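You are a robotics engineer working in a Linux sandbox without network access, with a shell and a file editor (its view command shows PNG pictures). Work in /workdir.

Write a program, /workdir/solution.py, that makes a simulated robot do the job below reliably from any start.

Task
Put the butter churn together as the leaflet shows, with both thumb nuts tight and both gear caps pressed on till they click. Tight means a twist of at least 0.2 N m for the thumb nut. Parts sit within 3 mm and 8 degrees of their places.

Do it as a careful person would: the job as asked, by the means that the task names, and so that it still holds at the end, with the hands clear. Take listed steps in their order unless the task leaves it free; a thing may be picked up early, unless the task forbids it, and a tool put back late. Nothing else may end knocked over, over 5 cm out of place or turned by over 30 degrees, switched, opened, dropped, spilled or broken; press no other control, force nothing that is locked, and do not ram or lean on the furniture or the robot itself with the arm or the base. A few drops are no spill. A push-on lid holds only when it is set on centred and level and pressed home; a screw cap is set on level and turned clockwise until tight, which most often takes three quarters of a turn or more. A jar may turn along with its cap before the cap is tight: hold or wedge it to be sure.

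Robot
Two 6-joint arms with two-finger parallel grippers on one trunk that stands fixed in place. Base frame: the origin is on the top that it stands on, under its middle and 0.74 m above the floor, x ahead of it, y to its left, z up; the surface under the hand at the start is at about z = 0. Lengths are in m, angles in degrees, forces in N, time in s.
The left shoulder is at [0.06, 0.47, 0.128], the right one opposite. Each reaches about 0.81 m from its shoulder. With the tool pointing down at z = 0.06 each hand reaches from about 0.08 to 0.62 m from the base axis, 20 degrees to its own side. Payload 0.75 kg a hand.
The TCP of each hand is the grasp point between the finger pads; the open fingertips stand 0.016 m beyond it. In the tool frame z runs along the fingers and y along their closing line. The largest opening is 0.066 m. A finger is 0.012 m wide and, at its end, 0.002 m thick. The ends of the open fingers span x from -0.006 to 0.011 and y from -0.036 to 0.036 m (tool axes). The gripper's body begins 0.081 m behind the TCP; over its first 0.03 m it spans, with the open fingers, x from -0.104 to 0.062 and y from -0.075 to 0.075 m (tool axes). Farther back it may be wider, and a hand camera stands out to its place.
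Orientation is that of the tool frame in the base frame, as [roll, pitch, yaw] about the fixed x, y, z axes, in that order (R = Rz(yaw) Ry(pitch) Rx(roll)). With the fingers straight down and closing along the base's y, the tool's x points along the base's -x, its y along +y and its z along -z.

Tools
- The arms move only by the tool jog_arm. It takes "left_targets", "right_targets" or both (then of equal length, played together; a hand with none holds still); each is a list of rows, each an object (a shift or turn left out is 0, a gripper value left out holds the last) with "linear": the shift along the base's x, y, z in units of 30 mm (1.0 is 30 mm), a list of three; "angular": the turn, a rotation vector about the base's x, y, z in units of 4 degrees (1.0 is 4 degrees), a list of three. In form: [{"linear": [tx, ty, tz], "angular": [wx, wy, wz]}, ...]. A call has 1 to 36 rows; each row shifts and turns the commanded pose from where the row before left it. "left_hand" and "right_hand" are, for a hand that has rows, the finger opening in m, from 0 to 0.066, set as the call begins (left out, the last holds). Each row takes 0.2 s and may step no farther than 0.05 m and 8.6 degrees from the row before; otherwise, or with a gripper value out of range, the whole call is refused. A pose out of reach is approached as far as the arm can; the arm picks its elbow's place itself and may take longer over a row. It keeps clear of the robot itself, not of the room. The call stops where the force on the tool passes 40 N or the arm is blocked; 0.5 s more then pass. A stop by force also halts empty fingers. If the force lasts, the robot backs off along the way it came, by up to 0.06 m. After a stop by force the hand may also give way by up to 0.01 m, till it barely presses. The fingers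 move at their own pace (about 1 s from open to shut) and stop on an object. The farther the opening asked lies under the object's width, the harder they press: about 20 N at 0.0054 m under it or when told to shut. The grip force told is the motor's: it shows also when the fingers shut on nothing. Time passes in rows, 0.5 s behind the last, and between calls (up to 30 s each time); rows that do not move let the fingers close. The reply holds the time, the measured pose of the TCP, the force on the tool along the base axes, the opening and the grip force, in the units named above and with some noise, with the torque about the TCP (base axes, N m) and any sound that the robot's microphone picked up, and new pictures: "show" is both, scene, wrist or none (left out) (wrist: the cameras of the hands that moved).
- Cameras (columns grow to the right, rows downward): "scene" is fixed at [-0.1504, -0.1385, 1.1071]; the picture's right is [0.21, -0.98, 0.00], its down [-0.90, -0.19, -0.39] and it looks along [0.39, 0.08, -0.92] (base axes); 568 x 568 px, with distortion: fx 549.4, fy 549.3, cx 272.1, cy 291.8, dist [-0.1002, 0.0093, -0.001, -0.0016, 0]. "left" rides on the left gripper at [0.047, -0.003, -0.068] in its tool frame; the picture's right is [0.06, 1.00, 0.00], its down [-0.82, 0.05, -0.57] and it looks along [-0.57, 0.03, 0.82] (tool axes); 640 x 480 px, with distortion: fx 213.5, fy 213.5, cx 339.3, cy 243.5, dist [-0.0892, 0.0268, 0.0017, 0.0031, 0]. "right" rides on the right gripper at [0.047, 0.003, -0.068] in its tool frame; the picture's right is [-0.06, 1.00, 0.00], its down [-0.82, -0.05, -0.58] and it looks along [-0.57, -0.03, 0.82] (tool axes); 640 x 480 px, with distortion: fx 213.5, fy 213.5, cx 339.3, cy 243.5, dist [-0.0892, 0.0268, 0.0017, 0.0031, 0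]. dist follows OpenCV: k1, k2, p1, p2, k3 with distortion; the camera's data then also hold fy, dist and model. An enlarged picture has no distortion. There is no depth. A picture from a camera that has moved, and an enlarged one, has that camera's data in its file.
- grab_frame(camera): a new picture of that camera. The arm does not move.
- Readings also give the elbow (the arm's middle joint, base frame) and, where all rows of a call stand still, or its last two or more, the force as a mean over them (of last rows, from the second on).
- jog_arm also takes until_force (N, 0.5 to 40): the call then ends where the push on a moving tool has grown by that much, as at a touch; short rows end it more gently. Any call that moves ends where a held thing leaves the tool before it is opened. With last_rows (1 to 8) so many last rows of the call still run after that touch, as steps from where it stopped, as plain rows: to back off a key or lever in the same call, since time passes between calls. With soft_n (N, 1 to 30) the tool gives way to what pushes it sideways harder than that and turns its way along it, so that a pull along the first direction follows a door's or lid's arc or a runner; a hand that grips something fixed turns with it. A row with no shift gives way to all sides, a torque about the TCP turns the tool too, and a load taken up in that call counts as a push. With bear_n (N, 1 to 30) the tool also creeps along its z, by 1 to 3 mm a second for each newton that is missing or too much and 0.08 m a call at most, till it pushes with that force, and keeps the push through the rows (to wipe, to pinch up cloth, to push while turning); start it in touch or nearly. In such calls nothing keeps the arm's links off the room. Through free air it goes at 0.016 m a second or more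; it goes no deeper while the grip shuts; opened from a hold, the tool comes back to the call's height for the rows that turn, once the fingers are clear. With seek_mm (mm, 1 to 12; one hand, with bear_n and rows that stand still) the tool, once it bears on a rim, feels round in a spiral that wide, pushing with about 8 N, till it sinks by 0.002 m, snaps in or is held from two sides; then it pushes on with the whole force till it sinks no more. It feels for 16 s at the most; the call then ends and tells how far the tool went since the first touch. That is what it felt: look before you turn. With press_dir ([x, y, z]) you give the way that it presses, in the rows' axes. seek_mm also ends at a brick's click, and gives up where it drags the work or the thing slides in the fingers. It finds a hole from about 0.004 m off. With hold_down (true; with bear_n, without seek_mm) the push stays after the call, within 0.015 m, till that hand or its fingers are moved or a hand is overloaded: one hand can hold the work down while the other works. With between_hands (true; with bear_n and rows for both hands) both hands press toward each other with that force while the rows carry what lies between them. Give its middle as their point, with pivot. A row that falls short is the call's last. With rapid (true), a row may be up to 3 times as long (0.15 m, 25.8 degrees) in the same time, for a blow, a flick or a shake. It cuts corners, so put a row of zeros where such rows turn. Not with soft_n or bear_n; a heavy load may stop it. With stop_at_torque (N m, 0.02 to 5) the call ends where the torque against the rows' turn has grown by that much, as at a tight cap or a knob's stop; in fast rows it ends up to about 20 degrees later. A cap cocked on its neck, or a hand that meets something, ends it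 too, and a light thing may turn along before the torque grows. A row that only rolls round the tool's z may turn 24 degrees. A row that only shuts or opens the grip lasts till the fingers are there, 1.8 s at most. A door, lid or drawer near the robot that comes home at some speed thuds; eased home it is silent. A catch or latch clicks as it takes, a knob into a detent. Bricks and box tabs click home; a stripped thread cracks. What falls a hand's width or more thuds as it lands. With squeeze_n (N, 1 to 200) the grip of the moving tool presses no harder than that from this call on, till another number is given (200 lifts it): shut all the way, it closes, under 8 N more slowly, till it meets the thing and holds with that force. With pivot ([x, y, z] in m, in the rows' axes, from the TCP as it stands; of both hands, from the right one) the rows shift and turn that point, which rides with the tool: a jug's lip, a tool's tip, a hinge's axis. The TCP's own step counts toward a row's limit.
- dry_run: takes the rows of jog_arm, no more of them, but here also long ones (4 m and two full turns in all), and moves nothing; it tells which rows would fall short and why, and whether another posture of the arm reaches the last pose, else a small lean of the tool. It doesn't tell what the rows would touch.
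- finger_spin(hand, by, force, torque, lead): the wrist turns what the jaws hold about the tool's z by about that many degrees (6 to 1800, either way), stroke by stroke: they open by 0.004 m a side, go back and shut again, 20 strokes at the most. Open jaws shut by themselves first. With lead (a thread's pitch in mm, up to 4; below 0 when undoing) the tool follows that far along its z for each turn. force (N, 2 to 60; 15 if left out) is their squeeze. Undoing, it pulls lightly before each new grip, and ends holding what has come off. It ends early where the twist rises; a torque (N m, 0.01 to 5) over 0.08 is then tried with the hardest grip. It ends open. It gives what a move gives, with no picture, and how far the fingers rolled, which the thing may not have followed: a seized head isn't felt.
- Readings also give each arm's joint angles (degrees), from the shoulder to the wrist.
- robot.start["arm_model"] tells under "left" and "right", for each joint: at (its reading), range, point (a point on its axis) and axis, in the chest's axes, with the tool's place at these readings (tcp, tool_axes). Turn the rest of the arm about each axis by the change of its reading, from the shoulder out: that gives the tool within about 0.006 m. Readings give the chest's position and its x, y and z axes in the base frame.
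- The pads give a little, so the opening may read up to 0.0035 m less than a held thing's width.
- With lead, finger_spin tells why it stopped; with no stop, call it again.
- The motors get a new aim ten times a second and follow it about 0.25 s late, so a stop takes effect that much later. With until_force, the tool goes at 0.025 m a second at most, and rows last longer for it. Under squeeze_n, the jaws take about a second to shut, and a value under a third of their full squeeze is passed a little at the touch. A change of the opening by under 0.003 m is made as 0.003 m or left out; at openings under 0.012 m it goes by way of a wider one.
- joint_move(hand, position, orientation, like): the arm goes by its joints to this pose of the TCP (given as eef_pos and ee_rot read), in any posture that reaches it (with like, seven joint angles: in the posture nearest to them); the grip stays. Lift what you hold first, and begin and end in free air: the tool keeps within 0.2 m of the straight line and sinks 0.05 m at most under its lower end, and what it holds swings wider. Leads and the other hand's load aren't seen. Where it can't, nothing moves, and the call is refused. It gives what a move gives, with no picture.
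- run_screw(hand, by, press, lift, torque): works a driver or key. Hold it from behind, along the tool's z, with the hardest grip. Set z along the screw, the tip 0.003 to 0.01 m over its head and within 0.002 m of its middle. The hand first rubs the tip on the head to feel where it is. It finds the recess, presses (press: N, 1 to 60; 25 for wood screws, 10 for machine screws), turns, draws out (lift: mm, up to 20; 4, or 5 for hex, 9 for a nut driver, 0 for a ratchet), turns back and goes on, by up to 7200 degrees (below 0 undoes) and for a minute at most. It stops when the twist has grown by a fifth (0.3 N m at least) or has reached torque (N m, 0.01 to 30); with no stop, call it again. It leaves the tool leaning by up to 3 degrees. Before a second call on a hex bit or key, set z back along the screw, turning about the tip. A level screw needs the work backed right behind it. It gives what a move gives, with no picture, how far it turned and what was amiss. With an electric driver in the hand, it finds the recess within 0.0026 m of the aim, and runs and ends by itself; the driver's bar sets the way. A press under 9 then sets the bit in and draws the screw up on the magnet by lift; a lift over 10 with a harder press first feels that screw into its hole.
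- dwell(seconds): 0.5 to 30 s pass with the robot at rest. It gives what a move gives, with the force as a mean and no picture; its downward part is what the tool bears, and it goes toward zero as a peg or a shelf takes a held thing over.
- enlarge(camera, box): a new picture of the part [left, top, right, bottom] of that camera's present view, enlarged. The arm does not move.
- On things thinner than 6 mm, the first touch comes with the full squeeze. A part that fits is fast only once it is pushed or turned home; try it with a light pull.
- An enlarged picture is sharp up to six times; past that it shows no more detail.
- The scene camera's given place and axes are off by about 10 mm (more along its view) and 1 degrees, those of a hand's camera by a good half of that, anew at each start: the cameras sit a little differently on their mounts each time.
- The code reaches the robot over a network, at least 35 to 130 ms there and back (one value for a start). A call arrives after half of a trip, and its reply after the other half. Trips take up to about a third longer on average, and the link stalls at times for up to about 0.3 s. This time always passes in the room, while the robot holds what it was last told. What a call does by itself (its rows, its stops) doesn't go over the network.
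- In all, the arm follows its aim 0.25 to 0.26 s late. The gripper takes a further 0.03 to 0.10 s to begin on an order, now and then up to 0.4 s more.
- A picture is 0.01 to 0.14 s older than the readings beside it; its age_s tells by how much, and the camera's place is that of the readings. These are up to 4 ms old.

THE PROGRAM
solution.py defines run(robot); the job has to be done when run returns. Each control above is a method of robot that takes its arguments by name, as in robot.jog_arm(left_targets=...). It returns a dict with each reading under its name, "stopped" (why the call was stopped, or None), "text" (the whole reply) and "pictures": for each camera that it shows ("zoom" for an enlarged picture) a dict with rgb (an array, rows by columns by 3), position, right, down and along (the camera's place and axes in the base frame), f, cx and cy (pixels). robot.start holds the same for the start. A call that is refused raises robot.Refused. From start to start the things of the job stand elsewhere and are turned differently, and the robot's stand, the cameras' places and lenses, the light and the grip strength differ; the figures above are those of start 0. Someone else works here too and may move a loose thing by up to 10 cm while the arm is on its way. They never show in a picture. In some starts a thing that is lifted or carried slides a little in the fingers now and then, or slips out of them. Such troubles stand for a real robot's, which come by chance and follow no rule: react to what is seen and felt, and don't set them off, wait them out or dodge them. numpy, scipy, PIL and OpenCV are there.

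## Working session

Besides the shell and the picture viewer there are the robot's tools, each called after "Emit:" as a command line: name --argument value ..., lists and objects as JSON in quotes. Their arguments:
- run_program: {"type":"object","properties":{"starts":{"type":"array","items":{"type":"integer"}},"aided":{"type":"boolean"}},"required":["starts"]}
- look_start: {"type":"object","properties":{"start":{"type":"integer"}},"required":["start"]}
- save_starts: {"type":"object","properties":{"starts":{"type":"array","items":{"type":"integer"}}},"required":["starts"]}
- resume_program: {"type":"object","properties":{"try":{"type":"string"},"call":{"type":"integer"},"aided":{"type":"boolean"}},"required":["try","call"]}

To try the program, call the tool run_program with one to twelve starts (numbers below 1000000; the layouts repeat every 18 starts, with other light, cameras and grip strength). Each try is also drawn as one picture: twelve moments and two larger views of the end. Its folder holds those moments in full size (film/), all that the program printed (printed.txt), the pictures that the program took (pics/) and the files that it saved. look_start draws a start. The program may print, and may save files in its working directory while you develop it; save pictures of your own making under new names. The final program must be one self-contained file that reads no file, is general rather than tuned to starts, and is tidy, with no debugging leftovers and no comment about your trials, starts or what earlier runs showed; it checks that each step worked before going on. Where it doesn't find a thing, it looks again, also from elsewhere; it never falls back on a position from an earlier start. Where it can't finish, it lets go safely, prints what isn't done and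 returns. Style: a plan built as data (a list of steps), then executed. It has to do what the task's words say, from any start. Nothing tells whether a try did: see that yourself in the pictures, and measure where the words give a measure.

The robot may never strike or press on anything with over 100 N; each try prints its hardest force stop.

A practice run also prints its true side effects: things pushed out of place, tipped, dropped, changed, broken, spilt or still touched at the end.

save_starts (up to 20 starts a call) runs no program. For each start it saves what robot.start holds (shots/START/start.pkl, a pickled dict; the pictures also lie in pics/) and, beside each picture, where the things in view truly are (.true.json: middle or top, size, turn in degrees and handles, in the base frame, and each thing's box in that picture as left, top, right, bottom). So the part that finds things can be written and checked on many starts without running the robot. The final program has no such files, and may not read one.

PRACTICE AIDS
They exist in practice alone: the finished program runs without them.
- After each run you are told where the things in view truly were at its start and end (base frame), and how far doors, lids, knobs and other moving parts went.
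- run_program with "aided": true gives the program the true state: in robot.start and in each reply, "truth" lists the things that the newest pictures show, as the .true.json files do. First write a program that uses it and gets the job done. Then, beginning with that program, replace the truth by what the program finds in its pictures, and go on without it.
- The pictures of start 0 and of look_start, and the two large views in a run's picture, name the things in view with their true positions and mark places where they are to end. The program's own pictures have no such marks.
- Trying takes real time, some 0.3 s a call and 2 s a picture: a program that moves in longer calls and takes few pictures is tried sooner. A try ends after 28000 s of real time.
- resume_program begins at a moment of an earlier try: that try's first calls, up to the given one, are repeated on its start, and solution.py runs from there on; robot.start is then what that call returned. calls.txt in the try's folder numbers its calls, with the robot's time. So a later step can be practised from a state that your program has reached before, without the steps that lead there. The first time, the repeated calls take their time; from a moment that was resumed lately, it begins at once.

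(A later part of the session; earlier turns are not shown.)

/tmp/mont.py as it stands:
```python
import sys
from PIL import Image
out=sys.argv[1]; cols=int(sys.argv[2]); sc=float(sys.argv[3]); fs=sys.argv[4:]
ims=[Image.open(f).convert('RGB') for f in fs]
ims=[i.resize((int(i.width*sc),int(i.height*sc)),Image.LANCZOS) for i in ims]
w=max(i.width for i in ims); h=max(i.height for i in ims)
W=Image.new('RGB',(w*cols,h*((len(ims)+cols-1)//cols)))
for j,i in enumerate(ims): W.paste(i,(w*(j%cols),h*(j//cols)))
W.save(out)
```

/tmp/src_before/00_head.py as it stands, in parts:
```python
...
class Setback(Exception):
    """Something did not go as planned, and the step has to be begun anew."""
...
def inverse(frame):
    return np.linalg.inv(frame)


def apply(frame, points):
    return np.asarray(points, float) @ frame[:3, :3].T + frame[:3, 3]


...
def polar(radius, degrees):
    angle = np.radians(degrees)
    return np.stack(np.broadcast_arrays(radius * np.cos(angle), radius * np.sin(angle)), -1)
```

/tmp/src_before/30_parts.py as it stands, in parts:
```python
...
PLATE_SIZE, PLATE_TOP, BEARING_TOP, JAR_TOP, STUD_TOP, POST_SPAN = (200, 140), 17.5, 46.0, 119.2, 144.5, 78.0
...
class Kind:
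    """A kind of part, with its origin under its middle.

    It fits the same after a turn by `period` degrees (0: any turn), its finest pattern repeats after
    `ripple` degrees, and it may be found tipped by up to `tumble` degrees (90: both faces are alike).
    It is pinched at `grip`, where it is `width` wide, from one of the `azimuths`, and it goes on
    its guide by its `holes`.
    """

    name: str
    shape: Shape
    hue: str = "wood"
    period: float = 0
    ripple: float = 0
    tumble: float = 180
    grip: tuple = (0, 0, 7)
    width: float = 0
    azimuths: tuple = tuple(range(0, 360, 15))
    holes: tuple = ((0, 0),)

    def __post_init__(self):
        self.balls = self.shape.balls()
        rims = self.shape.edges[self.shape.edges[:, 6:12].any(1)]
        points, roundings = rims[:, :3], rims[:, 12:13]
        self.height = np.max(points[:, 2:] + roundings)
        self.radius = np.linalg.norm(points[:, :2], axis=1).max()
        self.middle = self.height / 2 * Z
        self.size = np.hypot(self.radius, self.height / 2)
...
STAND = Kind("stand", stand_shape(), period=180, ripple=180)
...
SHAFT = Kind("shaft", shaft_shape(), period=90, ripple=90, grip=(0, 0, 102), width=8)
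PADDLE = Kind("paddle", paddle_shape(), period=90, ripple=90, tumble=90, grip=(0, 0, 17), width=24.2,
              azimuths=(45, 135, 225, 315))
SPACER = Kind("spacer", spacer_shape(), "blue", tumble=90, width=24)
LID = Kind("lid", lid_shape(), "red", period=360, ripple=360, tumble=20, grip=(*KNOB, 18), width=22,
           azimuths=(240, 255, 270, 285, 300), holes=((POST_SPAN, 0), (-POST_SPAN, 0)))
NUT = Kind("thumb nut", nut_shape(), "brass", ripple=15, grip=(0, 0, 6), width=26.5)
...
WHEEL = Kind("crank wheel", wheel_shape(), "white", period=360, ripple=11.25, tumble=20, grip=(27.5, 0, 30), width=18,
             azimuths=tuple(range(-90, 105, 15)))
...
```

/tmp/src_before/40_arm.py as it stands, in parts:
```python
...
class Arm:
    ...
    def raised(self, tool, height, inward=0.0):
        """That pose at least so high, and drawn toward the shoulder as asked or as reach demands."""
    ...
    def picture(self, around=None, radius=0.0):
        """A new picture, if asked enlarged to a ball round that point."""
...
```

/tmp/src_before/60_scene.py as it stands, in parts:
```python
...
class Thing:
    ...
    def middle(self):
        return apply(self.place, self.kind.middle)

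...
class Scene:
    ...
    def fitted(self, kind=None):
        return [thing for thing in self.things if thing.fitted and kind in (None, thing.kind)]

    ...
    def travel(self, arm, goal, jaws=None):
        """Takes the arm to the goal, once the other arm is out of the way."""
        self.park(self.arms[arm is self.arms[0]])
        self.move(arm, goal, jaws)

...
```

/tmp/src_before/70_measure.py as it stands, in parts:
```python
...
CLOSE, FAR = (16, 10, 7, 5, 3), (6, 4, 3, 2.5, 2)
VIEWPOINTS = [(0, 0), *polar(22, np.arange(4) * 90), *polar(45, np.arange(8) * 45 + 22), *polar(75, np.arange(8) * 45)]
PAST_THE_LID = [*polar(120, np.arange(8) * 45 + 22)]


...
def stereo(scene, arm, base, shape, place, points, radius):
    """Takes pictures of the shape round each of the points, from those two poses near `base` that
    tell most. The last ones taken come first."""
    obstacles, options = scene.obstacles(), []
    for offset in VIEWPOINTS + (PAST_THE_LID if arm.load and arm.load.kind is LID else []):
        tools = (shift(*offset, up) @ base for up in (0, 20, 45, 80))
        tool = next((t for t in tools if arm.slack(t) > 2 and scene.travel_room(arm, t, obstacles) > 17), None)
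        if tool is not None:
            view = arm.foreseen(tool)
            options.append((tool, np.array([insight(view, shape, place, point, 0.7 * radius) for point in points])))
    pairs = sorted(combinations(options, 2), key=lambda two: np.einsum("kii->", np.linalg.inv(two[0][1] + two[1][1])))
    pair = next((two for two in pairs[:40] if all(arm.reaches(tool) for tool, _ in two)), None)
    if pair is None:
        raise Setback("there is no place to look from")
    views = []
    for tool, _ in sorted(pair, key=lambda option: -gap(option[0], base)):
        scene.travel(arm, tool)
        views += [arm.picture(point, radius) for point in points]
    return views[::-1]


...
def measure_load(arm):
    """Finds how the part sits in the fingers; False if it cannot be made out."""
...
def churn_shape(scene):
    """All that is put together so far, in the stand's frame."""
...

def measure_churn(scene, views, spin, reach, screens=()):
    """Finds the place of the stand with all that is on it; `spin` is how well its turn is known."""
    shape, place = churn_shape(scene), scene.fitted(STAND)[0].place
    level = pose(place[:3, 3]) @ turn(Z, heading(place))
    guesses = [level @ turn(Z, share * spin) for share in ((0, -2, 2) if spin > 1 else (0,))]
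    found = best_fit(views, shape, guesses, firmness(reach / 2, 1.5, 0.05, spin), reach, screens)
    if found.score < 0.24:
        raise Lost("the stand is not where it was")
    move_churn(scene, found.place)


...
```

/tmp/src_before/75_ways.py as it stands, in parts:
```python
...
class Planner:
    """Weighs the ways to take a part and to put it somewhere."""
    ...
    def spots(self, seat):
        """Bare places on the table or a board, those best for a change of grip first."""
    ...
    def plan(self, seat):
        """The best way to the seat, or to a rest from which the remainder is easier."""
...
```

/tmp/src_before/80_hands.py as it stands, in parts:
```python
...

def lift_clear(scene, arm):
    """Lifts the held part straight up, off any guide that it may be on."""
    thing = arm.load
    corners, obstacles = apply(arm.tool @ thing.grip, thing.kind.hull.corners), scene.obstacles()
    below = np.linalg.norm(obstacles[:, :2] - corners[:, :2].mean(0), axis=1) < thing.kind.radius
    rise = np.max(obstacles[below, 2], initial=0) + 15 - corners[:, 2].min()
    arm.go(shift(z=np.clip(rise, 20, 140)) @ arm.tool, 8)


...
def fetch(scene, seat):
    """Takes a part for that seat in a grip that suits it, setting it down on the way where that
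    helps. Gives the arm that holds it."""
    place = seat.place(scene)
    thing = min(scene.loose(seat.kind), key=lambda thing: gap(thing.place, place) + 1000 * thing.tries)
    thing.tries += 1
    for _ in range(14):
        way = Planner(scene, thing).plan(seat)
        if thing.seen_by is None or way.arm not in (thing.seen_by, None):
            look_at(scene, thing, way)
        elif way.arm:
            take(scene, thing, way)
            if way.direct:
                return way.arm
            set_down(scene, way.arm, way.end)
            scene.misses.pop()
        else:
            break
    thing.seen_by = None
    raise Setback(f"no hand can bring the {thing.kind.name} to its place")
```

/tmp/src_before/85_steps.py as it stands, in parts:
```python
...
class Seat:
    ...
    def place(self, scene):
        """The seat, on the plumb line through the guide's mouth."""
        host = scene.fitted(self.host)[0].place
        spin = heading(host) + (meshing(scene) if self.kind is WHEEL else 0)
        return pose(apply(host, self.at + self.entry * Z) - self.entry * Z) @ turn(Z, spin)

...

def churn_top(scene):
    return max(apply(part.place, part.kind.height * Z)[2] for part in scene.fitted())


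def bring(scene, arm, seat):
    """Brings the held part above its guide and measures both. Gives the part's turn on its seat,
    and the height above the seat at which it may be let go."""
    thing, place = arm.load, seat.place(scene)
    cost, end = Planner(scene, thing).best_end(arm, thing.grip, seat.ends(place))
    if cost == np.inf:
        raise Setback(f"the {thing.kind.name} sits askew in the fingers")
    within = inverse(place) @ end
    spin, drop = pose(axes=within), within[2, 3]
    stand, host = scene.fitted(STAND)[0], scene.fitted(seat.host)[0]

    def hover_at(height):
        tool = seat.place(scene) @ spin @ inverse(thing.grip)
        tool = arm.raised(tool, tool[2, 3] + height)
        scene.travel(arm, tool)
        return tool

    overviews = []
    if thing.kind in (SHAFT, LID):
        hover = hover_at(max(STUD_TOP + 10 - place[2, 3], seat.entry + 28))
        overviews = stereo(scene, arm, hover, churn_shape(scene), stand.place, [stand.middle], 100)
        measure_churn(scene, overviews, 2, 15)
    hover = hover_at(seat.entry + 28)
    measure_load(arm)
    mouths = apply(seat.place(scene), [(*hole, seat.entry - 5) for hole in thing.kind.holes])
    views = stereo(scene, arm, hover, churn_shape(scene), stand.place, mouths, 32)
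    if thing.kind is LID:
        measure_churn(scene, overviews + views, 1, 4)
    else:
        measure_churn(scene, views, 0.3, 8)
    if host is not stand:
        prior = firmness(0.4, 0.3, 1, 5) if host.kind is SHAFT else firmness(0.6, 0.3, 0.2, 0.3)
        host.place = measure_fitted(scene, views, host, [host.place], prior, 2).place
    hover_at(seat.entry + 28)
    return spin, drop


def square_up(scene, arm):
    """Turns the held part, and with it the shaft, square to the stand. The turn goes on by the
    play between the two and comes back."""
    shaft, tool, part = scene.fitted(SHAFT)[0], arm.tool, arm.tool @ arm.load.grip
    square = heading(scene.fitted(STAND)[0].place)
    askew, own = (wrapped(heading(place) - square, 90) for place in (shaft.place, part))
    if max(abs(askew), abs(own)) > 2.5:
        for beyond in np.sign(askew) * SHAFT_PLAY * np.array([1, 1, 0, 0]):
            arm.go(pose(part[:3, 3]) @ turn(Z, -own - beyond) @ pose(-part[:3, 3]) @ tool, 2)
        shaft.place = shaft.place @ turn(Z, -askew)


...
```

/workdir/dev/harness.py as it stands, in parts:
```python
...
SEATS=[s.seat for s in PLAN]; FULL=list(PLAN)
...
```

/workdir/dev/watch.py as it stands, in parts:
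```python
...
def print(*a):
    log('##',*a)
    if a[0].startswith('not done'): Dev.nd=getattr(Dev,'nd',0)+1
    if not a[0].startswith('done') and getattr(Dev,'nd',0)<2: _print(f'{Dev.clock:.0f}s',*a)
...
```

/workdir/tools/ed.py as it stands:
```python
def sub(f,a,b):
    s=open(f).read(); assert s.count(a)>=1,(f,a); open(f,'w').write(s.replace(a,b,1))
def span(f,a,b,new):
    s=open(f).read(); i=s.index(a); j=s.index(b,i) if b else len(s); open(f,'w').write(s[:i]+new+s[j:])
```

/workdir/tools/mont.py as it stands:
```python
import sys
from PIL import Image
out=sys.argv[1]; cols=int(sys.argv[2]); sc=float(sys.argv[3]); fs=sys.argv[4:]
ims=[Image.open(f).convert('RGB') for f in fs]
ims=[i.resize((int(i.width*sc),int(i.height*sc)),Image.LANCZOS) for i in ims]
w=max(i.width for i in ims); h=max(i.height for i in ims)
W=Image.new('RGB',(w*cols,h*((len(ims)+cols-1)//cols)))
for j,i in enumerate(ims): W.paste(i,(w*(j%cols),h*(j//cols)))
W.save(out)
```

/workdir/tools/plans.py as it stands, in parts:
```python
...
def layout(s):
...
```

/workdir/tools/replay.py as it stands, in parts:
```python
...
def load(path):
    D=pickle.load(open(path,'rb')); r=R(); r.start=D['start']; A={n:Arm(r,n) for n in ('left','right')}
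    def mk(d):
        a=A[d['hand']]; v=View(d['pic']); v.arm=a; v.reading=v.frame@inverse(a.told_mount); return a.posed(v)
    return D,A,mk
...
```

```bash
cd /workdir && sed -n 135,158p runs/032_start42/log.txt | cut -c1-230; ls runs/032_start42/dbg | grep -E '_(3[4-9][0-9]|4[3-9][0-9])_' | grep jpg | tr '\n' ' '
```

```text
[530 609s] ## setback (set the lid onto the posts): the lid has tipped in the fingers
[533 613s]   load lid s=0.73 n=179 d= [-0.   0.1 -0.1 -0.2  0.1  0.2] mid [313.7  -3.5 196.5] yaw -96 tilt 28 open 21.1 grip 22.5 TRUE [319.  -3. 195.] foot 144 yaw -96 tilt 28 [lid:0.73] 0.1s
[537 617s]   approach 24.0 in 4: off [-1.   0.4 25.2] F [ 0.8  0.6 -2. ] rot [0.  0.2 0. ] open 21.1
[545 624s]   sink 6.0 True in 8: off [-0.1 -0.5  5. ] F [-0.4 -0.6 -1.4] rot [-0.2 -0.  -0.1] open 21.1 behind 6.3
[551 628s]   sink -8.0 False in 6: off [ 0.4  0.2 -5.7] F [-1.9 -3.8  7.3] rot [ 0.6 -0.1  0.2] open 21.1 behind 8.8
[554 632s] STEP 4 set the lid onto the posts
[554 632s]   WAY lid [314.  -6. 158.] right cost 13.0 jaws 38 pick az 173 slant 28 slack 21 | end az 177 slant 0 slack 13 at [320.  -6. 122.] 0.4s
[559 638s]   loose lid s=0.66 n=746 d= [-0.4  2.1  5.7  4.1 -0.2 -0.1] mid [311.8  -6.1 163.3] yaw -98 tilt 32  TRUE [317.  -5. 160.] foot 104 yaw -96 tilt 33 [lid:0.66] 5.4s
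[559 638s]   WAY lid [312.  -6. 163.] right cost 13.6 jaws 38 pick az 172 slant 32 slack 22 | end az 177 slant 0 slack 13 at [320.  -6. 122.] 0.4s
[566 650s]   approach 75.4 in 6: off [ 0.4 -1.1 75.8] F [-0.8 -1.5 -1.4] rot [-0.  -0.2 -0.4] open 38.1
[581 662s]   sink -0.2 True in 15: off [ 0.2 -0.4 -1. ] F [0.2 0.5 0.2] rot [ 0.   0.1 -0. ] open 38.1 behind 4.3
[584 665s]   load lid s=0.73 n=255 d= [ 2.5 -0.4 -0.3  0.2 -0.4 -0.1] mid [311.6  -6.1 163.2] yaw -97 tilt 33 open 21.1 grip 22.3 TRUE [317.  -6. 161.] foot 104 yaw -96 tilt 33 [lid:0.73] 0.1s
[590 676s]   fit churn churn s=0.47 n=432 d= [-0.5  0.3 -0.4 -0.1 -0.   0.5] at [320.2  -5.4   0.3] yaw -92 tilt 0.1
[592 679s]   load lid s=0.69 n=279 d= [ -0.5  -6.5 -11.3 -16.1   0.3   0.7] mid [324.2  -2.5 174.6] yaw -92 tilt 16 open 20.9 grip 21.9 TRUE [329.  -2. 172.] foot 137 yaw -92 tilt 15 [lid:0.26 lid:0.69] 0.5s
[598 683s]   fit churn churn s=0.49 n=530 d= [ 0.  -1.  -0.3 -0.1 -0.  -0.8] at [319.2  -5.4  -0. ] yaw -93 tilt 0.1
[600 686s]   load lid s=0.72 n=281 d= [-0.  -0.2 -0.5 -0.4 -0.1 -0. ] mid [320.1  -2.2 179.4] yaw -93 tilt 1 open 20.9 grip 21.9 TRUE [325.  -2. 177.] foot 156 yaw -93 tilt 1 [lid:0.72] 0.1s
[605 691s]   approach 28.5 in 5: off [ 0.1  0.  27.8] F [ 0.  -1.4 -2.2] rot [-0.1  0.   0. ] open 20.9
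[617 700s]   sink 20.5 True in 12: off [-1.7  0.2 20.6] F [-2.2 -2.   1.2] rot [ 0.2  0.1 -0.1] open 21.1 behind 7.8
[626 708s]   sink -1.5 False in 9: off [0.  0.5 0.3] F [-1.6  1.1 10.3] rot [ 0.7 -0.3  0.3] open 21.1 behind 9.1
[634 715s]   fit churn churn s=0.56 n=509 d= [ 0.3 -0.1 -1.1 -0.   0.  -1.7] at [319.   -5.6  -1.1] yaw -95 tilt 0.0
[634 715s]   fit fitted lid s=0.71 n=780 d= [ 1.2 -0.9  1.9 -1.   0.1  1. ] at [318.1  -6.9 122.3] yaw -94 tilt 1.0
[634 715s]   INSPECT lid height 1.9 miss [-1.  -1.2  1.9] TRUE [324.  -6. 137.] foot 118 yaw -94 tilt 0 TRUE [323.  -5.  72.] foot 0 yaw -94 tilt 0
[634 715s] CHECKPOINT 4 call 634
[634 715s] ## done: set the lid onto the posts
063_345_churn-churn.jpg 064_345_churn-churn.jpg 065_347_load-lid.jpg 066_353_churn-churn.jpg 067_353_churn-churn.jpg 068_353_churn-churn.jpg 069_355_load-lid.jpg 070_388_churn-churn.jpg 071_388_churn-churn.jpg 072_388_churn-churn.jpg 073_388_fitted-lid.jpg 074_388_fitted-lid.jpg 075_394_churn-churn.jpg 076_394_churn-churn.jpg 077_394_churn-churn.jpg 078_394_fitted-lid.jpg 079_394_fitted-lid.jpg 083_433_churn-churn.jpg 084_433_churn-churn.jpg 085_435_load-lid.jpg 086_441_churn-churn.jpg 087_441_churn-churn.jpg 088_441_churn-churn.jpg 089_443_load-lid.jpg 090_464_load-lid.jpg 091_483_load-lid.jpg 
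```

```bash
cd /workdir && d=runs/032_start42/dbg; python3 tools/mont.py /tmp/a.png 4 0.6 $d/063*.jpg $d/064*.jpg $d/066*.jpg $d/067*.jpg $d/068*.jpg $d/069*.jpg $d/086*.jpg $d/087*.jpg; for f in runs/0{26,29,30,32}_start*/log.txt; do awk '/STEP 4 /{p=1} /STEP 5 /{p=0} p' $f > /tmp/x; echo "$(basename $(dirname $f)) sinks $(grep -c 'sink -1.5' /tmp/x) setbacks $(grep -c setback /tmp/x) | $(grep -E 'sink (20.5|-1.5)' /tmp/x | head -2 | sed -E 's/.*off (\[[^]]*\]) F (\[[^]]*\]).*/\1\2/' | tr -s ' ' | tr '\n' ' ')"; done
```

```text
026_start1 sinks 1 setbacks 0 | [ 0.5 -0.9 19.4][1.1 0.4 0.7] [-0.3 0.1 -0.1][ 0.7 0.5 10.3] 
026_start14 sinks 1 setbacks 0 | [ 0.2 0.2 20.1][1. 0.7 0.1] [0.1 0.1 0.5][-0.6 -0.1 12.2] 
026_start15 sinks 1 setbacks 0 | [ 0.3 -0. 20.8][ 1.4 1.3 -1.3] [0.6 0.3 0.3][ 0.7 -0.6 8.1] 
026_start16 sinks 1 setbacks 0 | [-0.2 0.3 19.9][ 0.7 0.3 -1. ] [-0.3 0.3 0.3][-0.3 0.6 10.2] 
026_start2 sinks 1 setbacks 0 | [ 0.2 -0.3 20.4][ 0.1 -0.1 0.1] [-0.6 0.8 -0.7][0.9 0.3 9.6] 
026_start3 sinks 1 setbacks 0 | [ 0.3 0.3 20.8][ 2.5 6.4 -0.4] [ 0.1 -0.3 -0.7][2.2 5.2 6.8] 
026_start4 sinks 1 setbacks 0 | [ 0.5 -0.3 18.5][ 0.2 0.4 -0.2] [-0. 0.5 -0.3][-1.5 -0.5 10.3] 
026_start7 sinks 1 setbacks 0 | [ 0.9 0.2 20.6][-0.1 0.3 -0.2] [ 0.3 0.4 -0.5][-0.7 1.1 10.4] 
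029_start0 sinks 1 setbacks 0 | [ 0.7 -0.1 20.2][1.5 5.2 0.2] [ 0.6 -0.4 0.1][1.1 4.2 7.1] 
029_start10 sinks 1 setbacks 0 | [-1.1 -0.7 19.7][-1. -1.9 -1.5] [-0.2 0.3 -0. ][0.2 0.8 9.2] 
029_start11 sinks 1 setbacks 0 | [-0.6 0.3 20. ][-0.1 1.5 -0.4] [-0.7 0.3 -0.5][1.6 2.9 9.2] 
029_start12 sinks 1 setbacks 0 | [-0.1 -0.1 20.1][ 0.6 1.1 -0.3] [-0.5 -0. 0.2][ 0.5 1.7 10.3] 
029_start13 sinks 1 setbacks 0 | [-0.3 1.1 20.4][2.1 5.6 0. ] [ 0.1 -0.5 -0.7][1.1 3.4 6.9] 
029_start17 sinks 1 setbacks 0 | [-0.1 0. 19.7][ 1.9 1.3 -0.4] [ 0.3 -0.5 -0.3][ 0.4 0.5 11. ] 
029_start5 sinks 2 setbacks 0 | [ 0.1 0.1 20.9][ 2.4 5. -0.1] [-0.3 0.1 6.8][2. 3.5 7.7] 
029_start6 sinks 2 setbacks 1 | [-1.7 1.4 20.7][-0.7 0.5 9.4] [-3.7 1.6 2.9][-3.5 -0.4 14.7] 
029_start8 sinks 1 setbacks 0 | [-0.5 0.7 19.4][1.2 3.9 0.3] [-0.8 0.2 -1. ][-1.1 3.6 7.2] 
029_start9 sinks 1 setbacks 0 | [-0.2 0. 20.7][0.4 1.9 0.1] [ 0.8 -0.3 -0.5][ 0.1 -0.7 11. ] 
030_start18 sinks 1 setbacks 0 | [-0.1 0.6 20.9][0.9 3.6 1.8] [ 0.3 -0.4 0.7][2.1 3.8 7.9] 
030_start19 sinks 2 setbacks 8 | [ 0.5 1.8 25.2][ 1.5 2.8 10. ] [ 0.5 1.8 25.2][ 1.5 2.8 10. ] 
030_start20 sinks 1 setbacks 0 | [-0.2 -0.8 19.1][ 0. -1.8 -1.9] [0.1 0.6 0.1][ 0.3 -0.2 9.9] 
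030_start21 sinks 1 setbacks 0 | [-0.7 0.3 18.1][ 0.8 1.7 -0.2] [ 0.1 -0.3 -0.8][0.6 3.8 9.3] 
030_start22 sinks 1 setbacks 0 | [-0.2 0.6 18.3][ 1.4 1.7 -0.6] [0.6 0. 0.3][-0.2 0.7 11.1] 
030_start23 sinks 0 setbacks 0 | 
030_start24 sinks 1 setbacks 0 | [-1.3 0.7 20.4][1.7 6.2 1.7] [-0.6 0.2 -0.4][0. 5.3 9.1] 
030_start25 sinks 1 setbacks 0 | [ 0.2 -0.3 19. ][ 1.6 1.1 -0.9] [ 0.5 0.2 -0.6][-2.1 -1.9 14.9] 
030_start26 sinks 1 setbacks 0 | [-0.4 -0.2 20. ][-0.7 -2.2 -1.3] [-0.1 0.2 0.1][1.7 3.1 8.4] 
030_start27 sinks 1 setbacks 0 | [-0.6 0.6 18.8][1.9 4.3 0. ] [-0.8 -0.3 0.1][0.9 3. 7.5] 
032_start19 sinks 1 setbacks 0 | [ 0.9 0.5 19.9][-1.7 -0.4 -0.4] [ 0.5 0.2 -0.4][ 0. -0.1 10.4] 
032_start23 sinks 1 setbacks 0 | [-0. 0.2 20. ][2.6 5.4 0.1] [-0.2 -1.3 -0.7][-0.9 -2.7 3.1] 
032_start28 sinks 1 setbacks 0 | [ 0.2 -0.3 19. ][-0.4 0. -0.1] [0.3 0.1 0.1][ 0.9 1.5 10.8] 
032_start36 sinks 1 setbacks 0 | [ 0.3 0.5 16.4][ 1.8 3.2 -1. ] [ 0.1 -0.6 -0.1][0.6 0.1 5.1] 
032_start40 sinks 1 setbacks 0 | [ 1. 0.1 19.3][ 0.8 0.7 -0.4] [-0.3 -0. -0.7][-0.8 0.9 11.7] 
032_start41 sinks 1 setbacks 0 | [-0.7 0.3 20.6][ 1.7 3. -0.5] [-0.4 0.3 0.1][0.8 1.9 6.1] 
032_start42 sinks 6 setbacks 2 | [-2.4 0.7 20.3][-1.7 1.3 6.2] [-4. 1.1 1.1][ -8.9 -10.5 9.3] 
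032_start43 sinks 1 setbacks 0 | [ 0.6 -0.1 20.8][-0.4 -0.2 -0.2] [ 0.1 0. -0.2][-1. 0. 11.1] 
032_start44 sinks 1 setbacks 0 | [ 0.3 0.9 19.3][0.7 0.4 0.5] [-0. 0.5 -0.9][-0.3 1.1 8.1] 
032_start45 sinks 1 setbacks 0 | [-0.1 -0.6 20.2][ 0.4 0.2 -0.8] [ 0.2 -0.2 0.2][-0.2 -1.2 9.8] 
```

View /tmp/a.png

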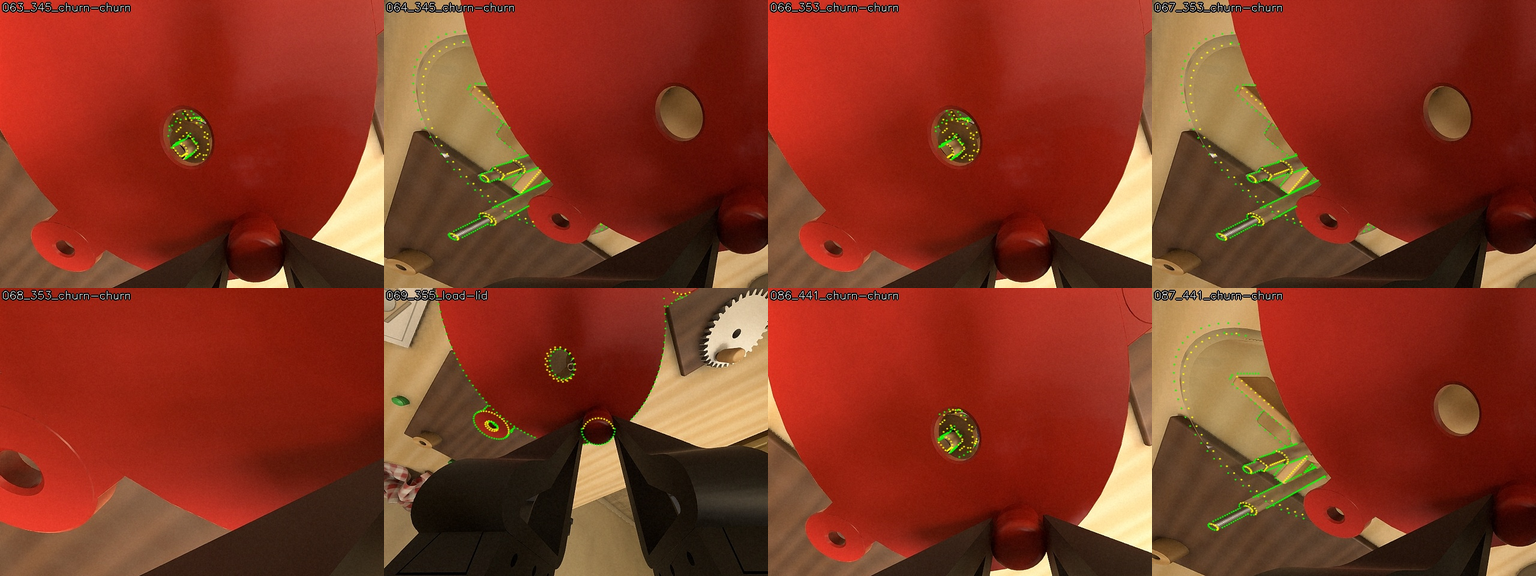

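```bash
cd /workdir && cat runs/0{26,29,30,32}_start*/log.txt | grep '## setback' | grep -v 'XXX' | sed -E 's/^.*## setback \(([^)]*)\): //' | sort | uniq -c | sort -rn; grep -H '## setback' runs/0{26,29,30,32}_start*/log.txt | grep -E 'not on its seat|does not go on|tipped|askew|met something' | grep -v -E '030_start(19|23)' | sed -E 's/runs.//; s/.log.txt:/ /' | cut -c1-150
```

```text
     12 a part slipped out of the left hand
     10 a part slipped out of the right hand
      7 the paddle is not where it was seen
      7 the fingers met something beside the lid
      3 the lid is not on its seat
      3 the crank wheel is not where it was seen
      3 the bushing is not where it was seen
      2 the thumb nut is not to be seen between the fingers
      2 the stand is not where it was
      2 the paddle sits askew in the fingers
      2 the paddle is not on its seat
      2 the paddle is not in the fingers
      2 the paddle has tipped in the fingers
      2 the gear cap is not on its seat
      1 the thumb nut is not where it was seen
      1 the spacer sits askew in the fingers
      1 the spacer is not where it was seen
      1 the right arm was stopped: stopped in row 1 (right hand): the force on the tool passed its limit at 40 N (the readings are from after the stop); the commanded pose is now the measured one
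      1 the paddle does not go on
      1 the lid has tipped in the fingers
      1 the gear cap is not where it was seen
      1 the gear cap cannot be made out in the fingers
      1 the bushing is not on its seat
      1 the bushing is not in the fingers
      1 the bushing cannot be made out in the fingers
      1 no hand can bring the paddle to its place
026_start1 [124 167s] ## setback (slide a paddle onto the shaft): the paddle sits askew in the fingers
026_start1 [260 314s] ## setback (slide the spacer onto the shaft): the spacer sits askew in the fingers
026_start15 [130 178s] ## setback (slide a paddle onto the shaft): the paddle sits askew in the fingers
026_start15 [1448 1986s] ## setback (set the other gear cap onto the axle): the gear cap is not on its seat
026_start16 [1158 1220s] ## setback (slide the bushing into the lid): the bushing is not on its seat
029_start6 [522 662s] ## setback (set the lid onto the posts): the lid is not on its seat
030_start20 [410 542s] ## setback (slide a paddle onto the shaft): the paddle does not go on
030_start20 [1576 2058s] ## setback (set the other gear cap onto the axle): the gear cap is not on its seat
032_start19 [330 448s] ## setback (slide the other paddle onto the shaft): the paddle has tipped in the fingers
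032_start28 [250 401s] ## setback (slide a paddle onto the shaft): the paddle has tipped in the fingers
032_start42 [394 477s] ## setback (set the lid onto the posts): the lid is not on its seat
032_start42 [530 609s] ## setback (set the lid onto the posts): the lid has tipped in the fingers
```

```bash
cd /workdir && show(){ awk -F'[][ ]' -v a=$2 -v b=$3 '$2>=a && $2<=b' runs/$1/log.txt | cut -c1-215; echo; }; show 026_start15 1385 1448; show 030_start20 1520 1576; show 026_start16 1105 1158
```

```text
[1388 1909s]   fit churn churn s=0.48 n=1073 d= [-0.2  0.3 -0.3  0.1  0.  -0.3] at [268.5 -56.7  -0.4] yaw -86 tilt 0.1
[1388 1909s]   fit fitted gear cap s=0.66 n=256 d= [ 0.1 -0.3  0.3  0.3 -0.3  6.3] at [268.9 -56.9 148.7] yaw -3 tilt 0.4
[1388 1909s]   INSPECT gear cap height 0.3 miss [ 0.1 -0.3  0.3] TRUE [273. -55. 155.] foot 148 yaw 118 tilt 0 TRUE [273. -55.  72.] foot 0 yaw -86 tilt 0
[1388 1909s] CHECKPOINT 13 call 1388
[1388 1909s] ## done: press the shaft's cap home
[1388 1909s] STEP 14 set the other gear cap onto the axle
[1388 1909s]   WAY gear cap [385. 239.  20.] left cost 13.3 jaws 33 pick az -166 slant 16 slack 32 | end az -56 slant 20 slack 11 at [325. -53. 149.] 1.1s
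[1394 1927s]   loose gear cap s=0.75 n=254 d= [-1.9  0.8  1.4  0.5  4.4  1.5] mid [383.4 240.   20.3] yaw 1 tilt 0  TRUE [388. 238.  19.] foot 12 yaw 62 tilt 0 [ cap:0.75] 1.1s
[1394 1927s]   WAY gear cap [383. 240.  20.] left cost 13.1 jaws 33 pick az 30 slant 20 slack 36 | end az -56 slant 20 slack 11 at [325. -53. 149.] 1.2s
[1402 1942s]   approach 15.4 in 7: off [-0.4 -0.1 15.4] F [-0.7 -0.2  0.8] rot [-0.4 -0.2  0.2] open 32.8
[1405 1944s]   sink -0.2 True in 3: off [ 0.2 -0.9 -0.2] F [ 0.3 -0.3  1.3] rot [-0.3 -0.2 -0.3] open 32.8 behind 0.4
[1408 1947s]   load gear cap s=0.70 n=79 d= [-0.1 -0.5 -0.   0.4  0.1 -0. ] mid [383.8 239.9  20.1] yaw -0 tilt 0 open 15.6 grip 32.9 TRUE [388. 238.  19.] foot 12 yaw 62 tilt 0 [ cap:0.70] 0.1s
[1411 1952s]   load gear cap s=0.72 n=81 d= [-0.1 -0.1 -0.  -0.1 -0.  -0. ] mid [332.1 -54.  193.7] yaw -86 tilt 2 open 15.6 grip 32.6 TRUE [336. -56. 192.] foot 185 yaw -23 tilt 3 [ cap:0.72] 0.1s
[1415 1958s]   fit churn churn s=0.53 n=555 d= [-3.3  0.2  1.   0.1 -0.   0.1] at [268.5 -53.4   0.6] yaw -86 tilt 0.1
[1415 1958s]   fit fitted lid s=0.52 n=131 d= [-0.3  0.4 -0.3 -0.2  0.  -0.2] at [270.4 -52.7 121.8] yaw -86 tilt 0.0
[1417 1961s]   load gear cap s=0.70 n=81 d= [-0.1 -0.  -0.   0.  -0.  -0. ] mid [324.8 -51.3 196.8] yaw -86 tilt 1 open 15.6 grip 32.9 TRUE [329. -53. 195.] foot 188 yaw -24 tilt 0 [ cap:0.70] 0.1s
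[1428 1970s]   approach 12.0 in 11: off [ 0.   0.5 15.6] F [-0.7  2.6 -1.5] rot [-0.3  0.2  0.4] open 15.6
[1440 1979s]   sink 4.0 False in 12: off [-1.5 -2.1  7. ] F [ 1.  -1.1  7.4] rot [-0.5 -0.3 -0.2] open 15.6 behind 8.0
[1440 1979s]   sink -1.5 False in 0: off [-1.5 -2.1  7. ] F [ 1.  -1.1  7.4] rot [-0.5 -0.3 -0.2] open 15.6 behind 8.0
[1448 1986s]   fit churn churn s=0.60 n=915 d= [ 0.6  0.2 -0.4  0.2 -0.1 -0. ] at [268.7 -54.    0.2] yaw -86 tilt 0.2
[1448 1986s]   fit fitted gear cap s=0.08 n=252 d= [-1.  -0.   4.9  1.2 -0.5 -0.3] at [325.2 -48.3 154.4] yaw -87 tilt 1.3
[1448 1986s]   INSPECT gear cap height inf miss [-0.1  1.   4.9] TRUE [318. -36. 155.] foot 145 yaw 80 tilt 90 TRUE [273. -55.  72.] foot 0 yaw -86 tilt 0
[1448 1986s] ## setback (set the other gear cap onto the axle): the gear cap is not on its seat
[1448 1986s] STEP 14 set the other gear cap onto the axle
[1448 1986s]   WAY gear cap [325. -48. 161.] right cost 9.4 jaws 33 pick az 93 slant 10 slack 19 | end az 94 slant 10 slack 20 at [325. -49. 150.] 0.9s

[1526 1968s]   fit churn churn s=0.51 n=986 d= [-0.1  0.2  0.4 -0.1  0.  -0. ] at [318.8 -46.2  -0.9] yaw -81 tilt 0.1
[1526 1968s]   fit fitted gear cap s=0.71 n=206 d= [ 0.1 -0.   0.4 -0.1 -0.5 -4.9] at [318.5 -46.8 148.6] yaw -25 tilt 0.5
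[1526 1968s]   INSPECT gear cap height 0.4 miss [ 0.1 -0.1  0.4] TRUE [319. -49. 155.] foot 148 yaw 79 tilt 0 TRUE [319. -50.  72.] foot 0 yaw -82 tilt 0
[1526 1968s] CHECKPOINT 13 call 1526
[1526 1968s] ## done: press the shaft's cap home
[1526 1968s] STEP 14 set the other gear cap onto the axle
[1526 1968s]   WAY gear cap [468. 359.   8.] left cost 14.4 jaws 33 pick az -60 slant 13 slack 31 | end az -66 slant 20 slack 8 at [372. -39. 149.] 1.2s
[1532 1986s]   loose gear cap s=0.64 n=230 d= [  4.6  -0.4   8.1   3.6 -90.   -2.2] mid [465.4 358.7   8.6] yaw -9 tilt 87  TRUE [472. 355.   8.] foot -4 yaw -92 tilt 87 [ cap:0.27  cap:0.64] 2.7s
[1532 1986s]   WAY gear cap [465. 359.   9.] left cost 33.6 jaws 33 pick az 176 slant 39 slack 13 | end az -96 slant 50 slack 23 at [372. -39. 149.] 9.9s
[1539 2010s]   approach 16.6 in 6: off [-0.2 -0.4 15.7] F [0.2 0.  1.7] rot [ 0.  -0.1  0.1] open 33.0
[1542 2013s]   sink -0.2 True in 3: off [ 0.3 -1.1 -0.5] F [-0.4 -1.2  0.4] rot [ 0.1 -0.3 -0.2] open 33.0 behind 1.2
[1545 2016s]   load gear cap s=0.44 n=78 d= [ 1.3 -0.9 -1.5  1.9 -1.6 -0.6] mid [466.  358.5   9. ] yaw 5 tilt 89 open 16.0 grip 22.0 TRUE [472. 354.   8.] foot -4 yaw -89 tilt 89 [ cap:0.44  cap:0.44] 0.3s
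[1548 2024s]   load gear cap s=0.58 n=79 d= [ 0.1  0.  -0.1  0.2 -0.1 -0.7] mid [379.  -37.  192.6] yaw 99 tilt 4 open 16.0 grip 22.3 TRUE [381. -40. 191.] foot 183 yaw -28 tilt 4 [ cap:0.58] 0.1s
[1552 2030s]   fit churn churn s=0.57 n=716 d= [ 1.1 -0.9  0.7  0.  -0.1 -0.1] at [318.1 -47.5  -0.2] yaw -82 tilt 0.1
[1552 2030s]   fit fitted lid s=0.67 n=138 d= [-0.4  0.5 -0.3 -0.3 -0.1  0.1] at [317.3 -47.6 121.3] yaw -81 tilt 0.3
[1554 2036s]   load gear cap s=0.58 n=80 d= [ 0.1 -0.1 -0.1 -0.  -0.1 -1.2] mid [369.9 -34.8 189.6] yaw 98 tilt 1 open 16.0 grip 22.2 TRUE [371. -38. 188.] foot 181 yaw -29 tilt 1 [ cap:0.58] 0.1s
[1560 2041s]   approach 12.0 in 6: off [-0.1 -0.4 11.4] F [-0.1  0.   2.5] rot [-0.2  0.   0. ] open 16.0
[1568 2048s]   sink 4.0 False in 8: off [ 0.3 -3.2  7. ] F [-0.2  1.3  8.2] rot [-1.2 -0.4  0.3] open 16.0 behind 8.1
[1568 2048s]   sink -1.5 False in 0: off [ 0.3 -3.2  7. ] F [-0.2  1.3  8.2] rot [-1.2 -0.4  0.3] open 16.0 behind 8.1
[1576 2058s]   fit churn churn s=0.66 n=1086 d= [-0.3  0.   0.3  0.  -0.1  0. ] at [318.1 -47.2   0.1] yaw -82 tilt 0.1
[1576 2058s]   fit fitted gear cap s=0.17 n=226 d= [-1.2 -1.2  6.9  0.5 -2.2 -0.4] at [373.3 -39.8 156.2] yaw 98 tilt 2.3
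[1576 2058s]   INSPECT gear cap height inf miss [ 1.4 -1.   6.9] TRUE [370. -53. 155.] foot 145 yaw -25 tilt 90 TRUE [319. -50.  72.] foot 0 yaw -82 tilt 0
[1576 2058s] ## setback (set the other gear cap onto the axle): the gear cap is not on its seat
[1576 2058s] STEP 14 set the other gear cap onto the axle
[1576 2058s]   WAY gear cap [373. -40. 163.] right cost 12.7 jaws 33 pick az 83 slant 22 slack 20 | end az 99 slant 20 slack 18 at [372. -39. 149.] 0.9s

[1105 1172s]   load bushing s=0.58 n=84 d= [ 0.3 -1.  -0.3 -0.2 -0.9  0. ] mid [334.4 193.6  19.7] yaw -0 tilt 1 open 23.4 grip 27.3 TRUE [329. 195.  20.] foot 12 yaw -91 tilt 0 [hing:0.58] 0.1s
[1108 1178s]   load bushing s=0.56 n=84 d= [-0.2  0.1 -2.4  0.   0.6  0. ] mid [315.8 -57.5 189. ] yaw -34 tilt 0 open 23.4 grip 26.4 TRUE [311. -57. 189.] foot 181 yaw -124 tilt 0 [hing:0.56] 0.1s
[1112 1183s]   fit churn churn s=0.43 n=382 d= [-0.2 -0.4 -0.3  0.1  0.   0.7] at [305.7 -56.1  -2.3] yaw -79 tilt 0.1
[1112 1183s]   fit fitted shaft s=0.57 n=157 d= [ 0.2 -0.1 -0.2  0.1 -0.1  3.6] at [305.5 -55.7  23.5] yaw -75 tilt 0.0
[1114 1185s]   load bushing s=0.56 n=84 d= [ 0.1  0.  -0.1  0.1 -0.1  0. ] mid [302.5 -58.  189.3] yaw -30 tilt 0 open 23.4 grip 26.9 TRUE [298. -58. 189.] foot 181 yaw -120 tilt 1 [hing:0.56] 0.1s
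[1135 1202s]   approach 41.8 in 21: off [-0.7 -0.8 41.8] F [ 0.9 -2.8  1.9] rot [ 0.1 -0.3  0.1] open 23.4
[1139 1204s]   sink 33.8 True in 4: off [-1.8 -0.6 32.1] F [ 0.2 -3.2  0.2] rot [ 0.3  0.  -0.3] open 23.4 behind 0.0
[1150 1213s]   sink -1.5 False in 11: off [-0.7 -1.   2.9] F [ 0.9 -3.3  6.8] rot [-0.7 -0.3 -0.4] open 23.4 behind 10.1
[1158 1220s]   fit churn churn s=0.37 n=606 d= [-2.   0.5  0.5 -0.   0.   0.2] at [305.8 -54.1  -1.8] yaw -79 tilt 0.0
[1158 1220s]   fit fitted bushing s=0.72 n=204 d= [ 0.3 -0.4  3.5 -0.6 -0.2 -4.1] at [305.7 -54.4 119.8] yaw -34 tilt 0.6
[1158 1220s]   INSPECT bushing height 3.5 miss [ 0.  -0.5  3.5] TRUE [301. -55. 126.] foot 119 yaw -120 tilt 0 TRUE [301. -54.  72.] foot 0 yaw -79 tilt 0
[1158 1220s] ## setback (slide the bushing into the lid): the bushing is not on its seat
[1158 1220s] STEP 9 slide the bushing into the lid
[1158 1220s]   WAY bushing [306. -54. 128.] right cost 7.9 jaws 41 pick az 41 slant 10 slack 24 | end az 45 slant 10 slack 25 at [306. -54. 116.] 0.9s
```

```bash
cd /workdir && cat dev/short.py; cut -c1-240 dev/harness.py
```

```text
SETBACKS_FOR_A_STEP, SETBACKS_IN_ALL = 3, 6
import pickle, os, sys, time
np.set_printoptions(precision=2,suppress=True,linewidth=200)
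START=int(os.getcwd().split('start')[-1].split('_')[0]) if 'start' in os.getcwd() else -1
DEG=np.array([1,1,1,57.3,57.3,57.3])
class Dev: calls=0; clock=0; n=0; truth={}; shots=[]; base=0
_log=open('log.txt','w',buffering=1) if START>=0 else sys.stdout
_print=print
def log(*a): _print(f'[{Dev.calls} {Dev.clock:.0f}s]',*a,file=_log)
class Proxy:
    def __init__(s,robot): s.r=robot; s.start=robot.start; s.Refused=robot.Refused; s.seen(robot.start)
    def seen(s,r):
        if 'clock' in r: Dev.clock=r['clock']
        if 'left_grip_force' in r: Dev.last=r
        if r.get('truth'): Dev.truth=r['truth']
    def __getattr__(s,name):
        def call(**k):
            Dev.calls+=1; r=getattr(s.r,name)(**k); s.seen(r)
            extra=[l for l in r['text'].split('\n') if not l.startswith(('clock','left_','right_','chest','truth')) and 'allow a turn' not in l and 'stops so far' not in l and l]
            if 'torque grew' not in (r['stopped'] or '') and (r['stopped'] or (extra and name not in ('enlarge','grab_frame','dry_run'))): log('  >>',name,r['stopped'],' | '.join(extra)[:200])
            return r
        return call
def draw(view,items,screens=(),k=1):
    im=np.ascontiguousarray(view.image.rgb[...,::-1]).copy()
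    for j,(shape,place) in enumerate(items):
        t=Trace(view,shape,place,screens,limit=400)
        for p,c in zip(t.pixels,t.contour): cv2.circle(im,tuple((p*16).astype(int).tolist()),14,[(0,255,0),(255,0,255),(255,255,0)][j%3] if c else (0,255,255),-1,cv2.LINE_AA,4)
    return im
def snap(tag,view,items=(),screens=()):
    if START<0: return
    os.makedirs('dbg',exist_ok=True); Dev.n+=1; im=draw(view,items,screens); name=f'{Dev.n:03d}_{Dev.calls}_{tag}'.replace(' ','-')
    cv2.putText(im,name,(3,18),0,0.6,(0,0,0),3); cv2.putText(im,name,(3,18),0,0.6,(255,255,255),1); cv2.imwrite(f'dbg/{name}.jpg',im)
    pic=dict(png=cv2.imencode('.png',view.image.rgb)[1],f=view.focal[0],fy=view.focal[1],cx=view.centre[0],cy=view.centre[1],dist=view.distortion)
    arm=getattr(view,'arm',None)
    pickle.dump(dict(tag=tag,pic=pic,frame=view.frame,tool=getattr(view,'tool',None),opening=arm.opening if arm else None,places=[p for _,p in items]),open(f'dbg/{name}.pkl','wb'))
def scene_snap(robot,tag,point,radius=60):
    v=View(robot.start['pictures']['scene']) if 'scene' in robot.start.get('pictures',{}) else View(robot.grab_frame(camera='scene')['pictures']['scene'])
    c=v.project(point); h=max(radius*v.scale(point),45); c=np.clip(c,h,567-h)
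    snap(tag,View(robot.enlarge(camera='scene',box=np.r_[c-h,c+h].astype(int).tolist())['pictures']['zoom']))
SEATS=[s.seat for s in PLAN]; FULL=list(PLAN)
KINDS={k.name:k for k in list(globals().values()) if isinstance(k,Kind)}
class Packer(pickle.Pickler):
    def persistent_id(s,o):
        if isinstance(o,Kind): return 'K'+o.name
        if isinstance(o,Proxy): return 'R'
        if isinstance(o,Seat): return 'S%d'%SEATS.index(o)
        if isinstance(o,type) and o.__name__ in globals() and globals()[o.__name__] is o and o.__module__==Thing.__module__: return 'C'+o.__name__
def checkpoint(scene,tag):
    Packer(open(f'state_{tag}.pkl','wb')).dump((scene,Dev.calls)); log('CHECKPOINT',tag,'call',Dev.calls)
def restore(robot,path):
    class U(pickle.Unpickler):
        def persistent_load(s,k): return robot if k=='R' else KINDS[k[1:]] if k[0]=='K' else SEATS[int(k[1:])] if k[0]=='S' else globals()[k[1:]]
    scene,Dev.calls=U(open(path,"rb")).load()
    return scene
NAMES={'dasher shaft':SHAFT,'churn paddle':PADDLE,'paddle spacer':SPACER,'churn lid':LID,'thumb nut':NUT,'shaft bushing':BUSHING,'crank wheel':WHEEL,'small gear':GEAR,'gear cap':CAP}
def true_place(t): return shift(*(1e3*np.array(t['centre'][:2])),1e3*t['foot_top_z'][0])@turn(Z,t['yaw'])
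```

```bash
cd /workdir && python3 - <<'E'
exec(open('/workdir/tools/ed.py').read())
f='src/80_hands.py'
sub(f,'''def lift_clear(scene, arm):''','''def sight_posts(scene, lid, way):
    """The lid will hide the posts from the camera, so its hand measures them beforehand, from where
    it is to set the lid on."""
    arm, stand, screens = way.arm, scene.fitted(STAND)[0], [(LID.shape, lid.place)]
    hover = arm.raised(way.end @ inverse(way.grip), max(churn_top(scene) + 40, lid.middle[2] + 60))
    scene.travel(arm, hover, 66)
    overview = arm.picture(apply(stand.place, 100 * Z), 110)
    measure_churn(scene, [overview], 2, 15, screens)
    studs = apply(stand.place, [(*hole, STUD_TOP - 5) for hole in LID.holes])
    views = stereo(scene, arm, hover, churn_shape(scene), stand.place, studs, 32)
    measure_churn(scene, [overview, *views], 1, 6, screens)


def lift_clear(scene, arm):''')
sub(f,'''    thing.tries += 1
    for _ in range(14):
        way = Planner(scene, thing).plan(seat)
        if thing.seen_by is None''','''    thing.tries += 1
    sighted = [None]
    for _ in range(14):
        way = Planner(scene, thing).plan(seat)
        if thing.kind is LID and way.direct and way.arm not in sighted:
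            sight_posts(scene, thing, way)
            sighted, thing.seen_by = [None, way.arm], None
        elif thing.seen_by is None''')
f='src/85_steps.py'
span(f,'def churn_top','def bring','')
span(f,'    overviews = []\n','    if host is not stand','''    if thing.kind is SHAFT:
        hover = hover_at(STUD_TOP + 10 - place[2, 3])
        measure_churn(scene, stereo(scene, arm, hover, STAND.shape, stand.place, [stand.middle], 100), 2, 15)
    hover = hover_at(seat.entry + 28)
    measure_load(arm)
    if thing.kind is not LID:
        mouth = apply(seat.place(scene), (seat.entry - 5) * Z)
        views = stereo(scene, arm, hover, churn_shape(scene), stand.place, [mouth], 32)
        measure_churn(scene, views, 0.3, 8)
''')
sub(f,'''                    square_up(scene, arm)
''','''                    square_up(scene, arm)
                if kind in (LID, WHEEL) and measure_load(arm) and arm.load.tilt > 7:
                    raise Setback(f"the {kind.name} has caught and tipped in the fingers")
''')
f='src/70_measure.py'
sub(f,'PAST_THE_LID = [*polar(120, np.arange(8) * 45 + 22)]\n','')
sub(f,'VIEWPOINTS + (PAST_THE_LID if arm.load and arm.load.kind is LID else [])','VIEWPOINTS')
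sub(f,'def measure_churn(','''def churn_top(scene):
    return max(apply(part.place, part.kind.height * Z)[2] for part in scene.fitted())


def measure_churn(''')
sub('src/80_hands.py','[(*hole, STUD_TOP - 5) for hole in LID.holes]','[(x, 0, STUD_TOP - 5) for x in (POST_SPAN, -POST_SPAN)]')
f='src/30_parts.py'
sub(f,'''    It is pinched at `grip`, where it is `width` wide, from one of the `azimuths`, and it goes on
    its guide by its `holes`.
''','''    It is pinched at `grip`, where it is `width` wide, from one of the `azimuths`.
''')
sub(f,'    holes: tuple = ((0, 0),)\n','')
sub(f,', holes=((POST_SPAN, 0), (-POST_SPAN, 0)))',')')
E
sed -n '/^def bring/,/^def square_up/p' src/85_steps.py; grep -n holes src/*.py tools/*.py dev/watch.py | cut -c1-150
cat > /tmp/t.py <<'E'
exec(open('/workdir/tools/plans.py').read().split("if __name__")[0])
for s in range(18):
    scene=layout(s); lid=[t for t in scene.things if t.kind is LID][0]; scene.things=[t for t in scene.things if t.kind not in (SHAFT,PADDLE,SPACER)]
    p=Planner(scene,lid); out=[]
    for r in (LID.radius,75,66):
        old=LID.radius; LID.radius=r; out.append(len(list(p.spots(SEATS[4].place(scene))))); LID.radius=old
    print(s,out,end=' | ')
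E
python3 /tmp/t.py
```

```text
def bring(scene, arm, seat):
    """Brings the held part above its guide and measures both. Gives the part's turn on its seat,
    and the height above the seat at which it may be let go."""
    thing, place = arm.load, seat.place(scene)
    cost, end = Planner(scene, thing).best_end(arm, thing.grip, seat.ends(place))
    if cost == np.inf:
        raise Setback(f"the {thing.kind.name} sits askew in the fingers")
    within = inverse(place) @ end
    spin, drop = pose(axes=within), within[2, 3]
    stand, host = scene.fitted(STAND)[0], scene.fitted(seat.host)[0]

    def hover_at(height):
        tool = seat.place(scene) @ spin @ inverse(thing.grip)
        tool = arm.raised(tool, tool[2, 3] + height)
        scene.travel(arm, tool)
        return tool

    if thing.kind is SHAFT:
        hover = hover_at(STUD_TOP + 10 - place[2, 3])
        measure_churn(scene, stereo(scene, arm, hover, STAND.shape, stand.place, [stand.middle], 100), 2, 15)
    hover = hover_at(seat.entry + 28)
    measure_load(arm)
    if thing.kind is not LID:
        mouth = apply(seat.place(scene), (seat.entry - 5) * Z)
        views = stereo(scene, arm, hover, churn_shape(scene), stand.place, [mouth], 32)
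        measure_churn(scene, views, 0.3, 8)
    if host is not stand:
        prior = firmness(0.4, 0.3, 1, 5) if host.kind is SHAFT else firmness(0.6, 0.3, 0.2, 0.3)
        host.place = measure_fitted(scene, views, host, [host.place], prior, 2).place
    hover_at(seat.entry + 28)
    return spin, drop


def square_up(scene, arm):
src/10_shape.py:56:        """Outlines drawn up from z0 to z1: the outer one counter-clockwise, holes clockwise. A gap
0 [1, 5, 9] | 1 [3, 10, 18] | 2 [1, 2, 11] | 3 [0, 6, 13] | 4 [2, 7, 13] | 5 [1, 2, 5] | 6 [1, 6, 10] | 7 [1, 6, 11] | 8 [1, 7, 11] | 9 [1, 7, 13] | 10 [1, 10, 12] | 11 [3, 11, 15] | 12 [0, 3, 6] | 13 [1, 4, 6] | 14 [1, 2, 3] | 15 [0, 1, 5] | 16 [0, 3, 11] | 17 [1, 1, 6] | 
```

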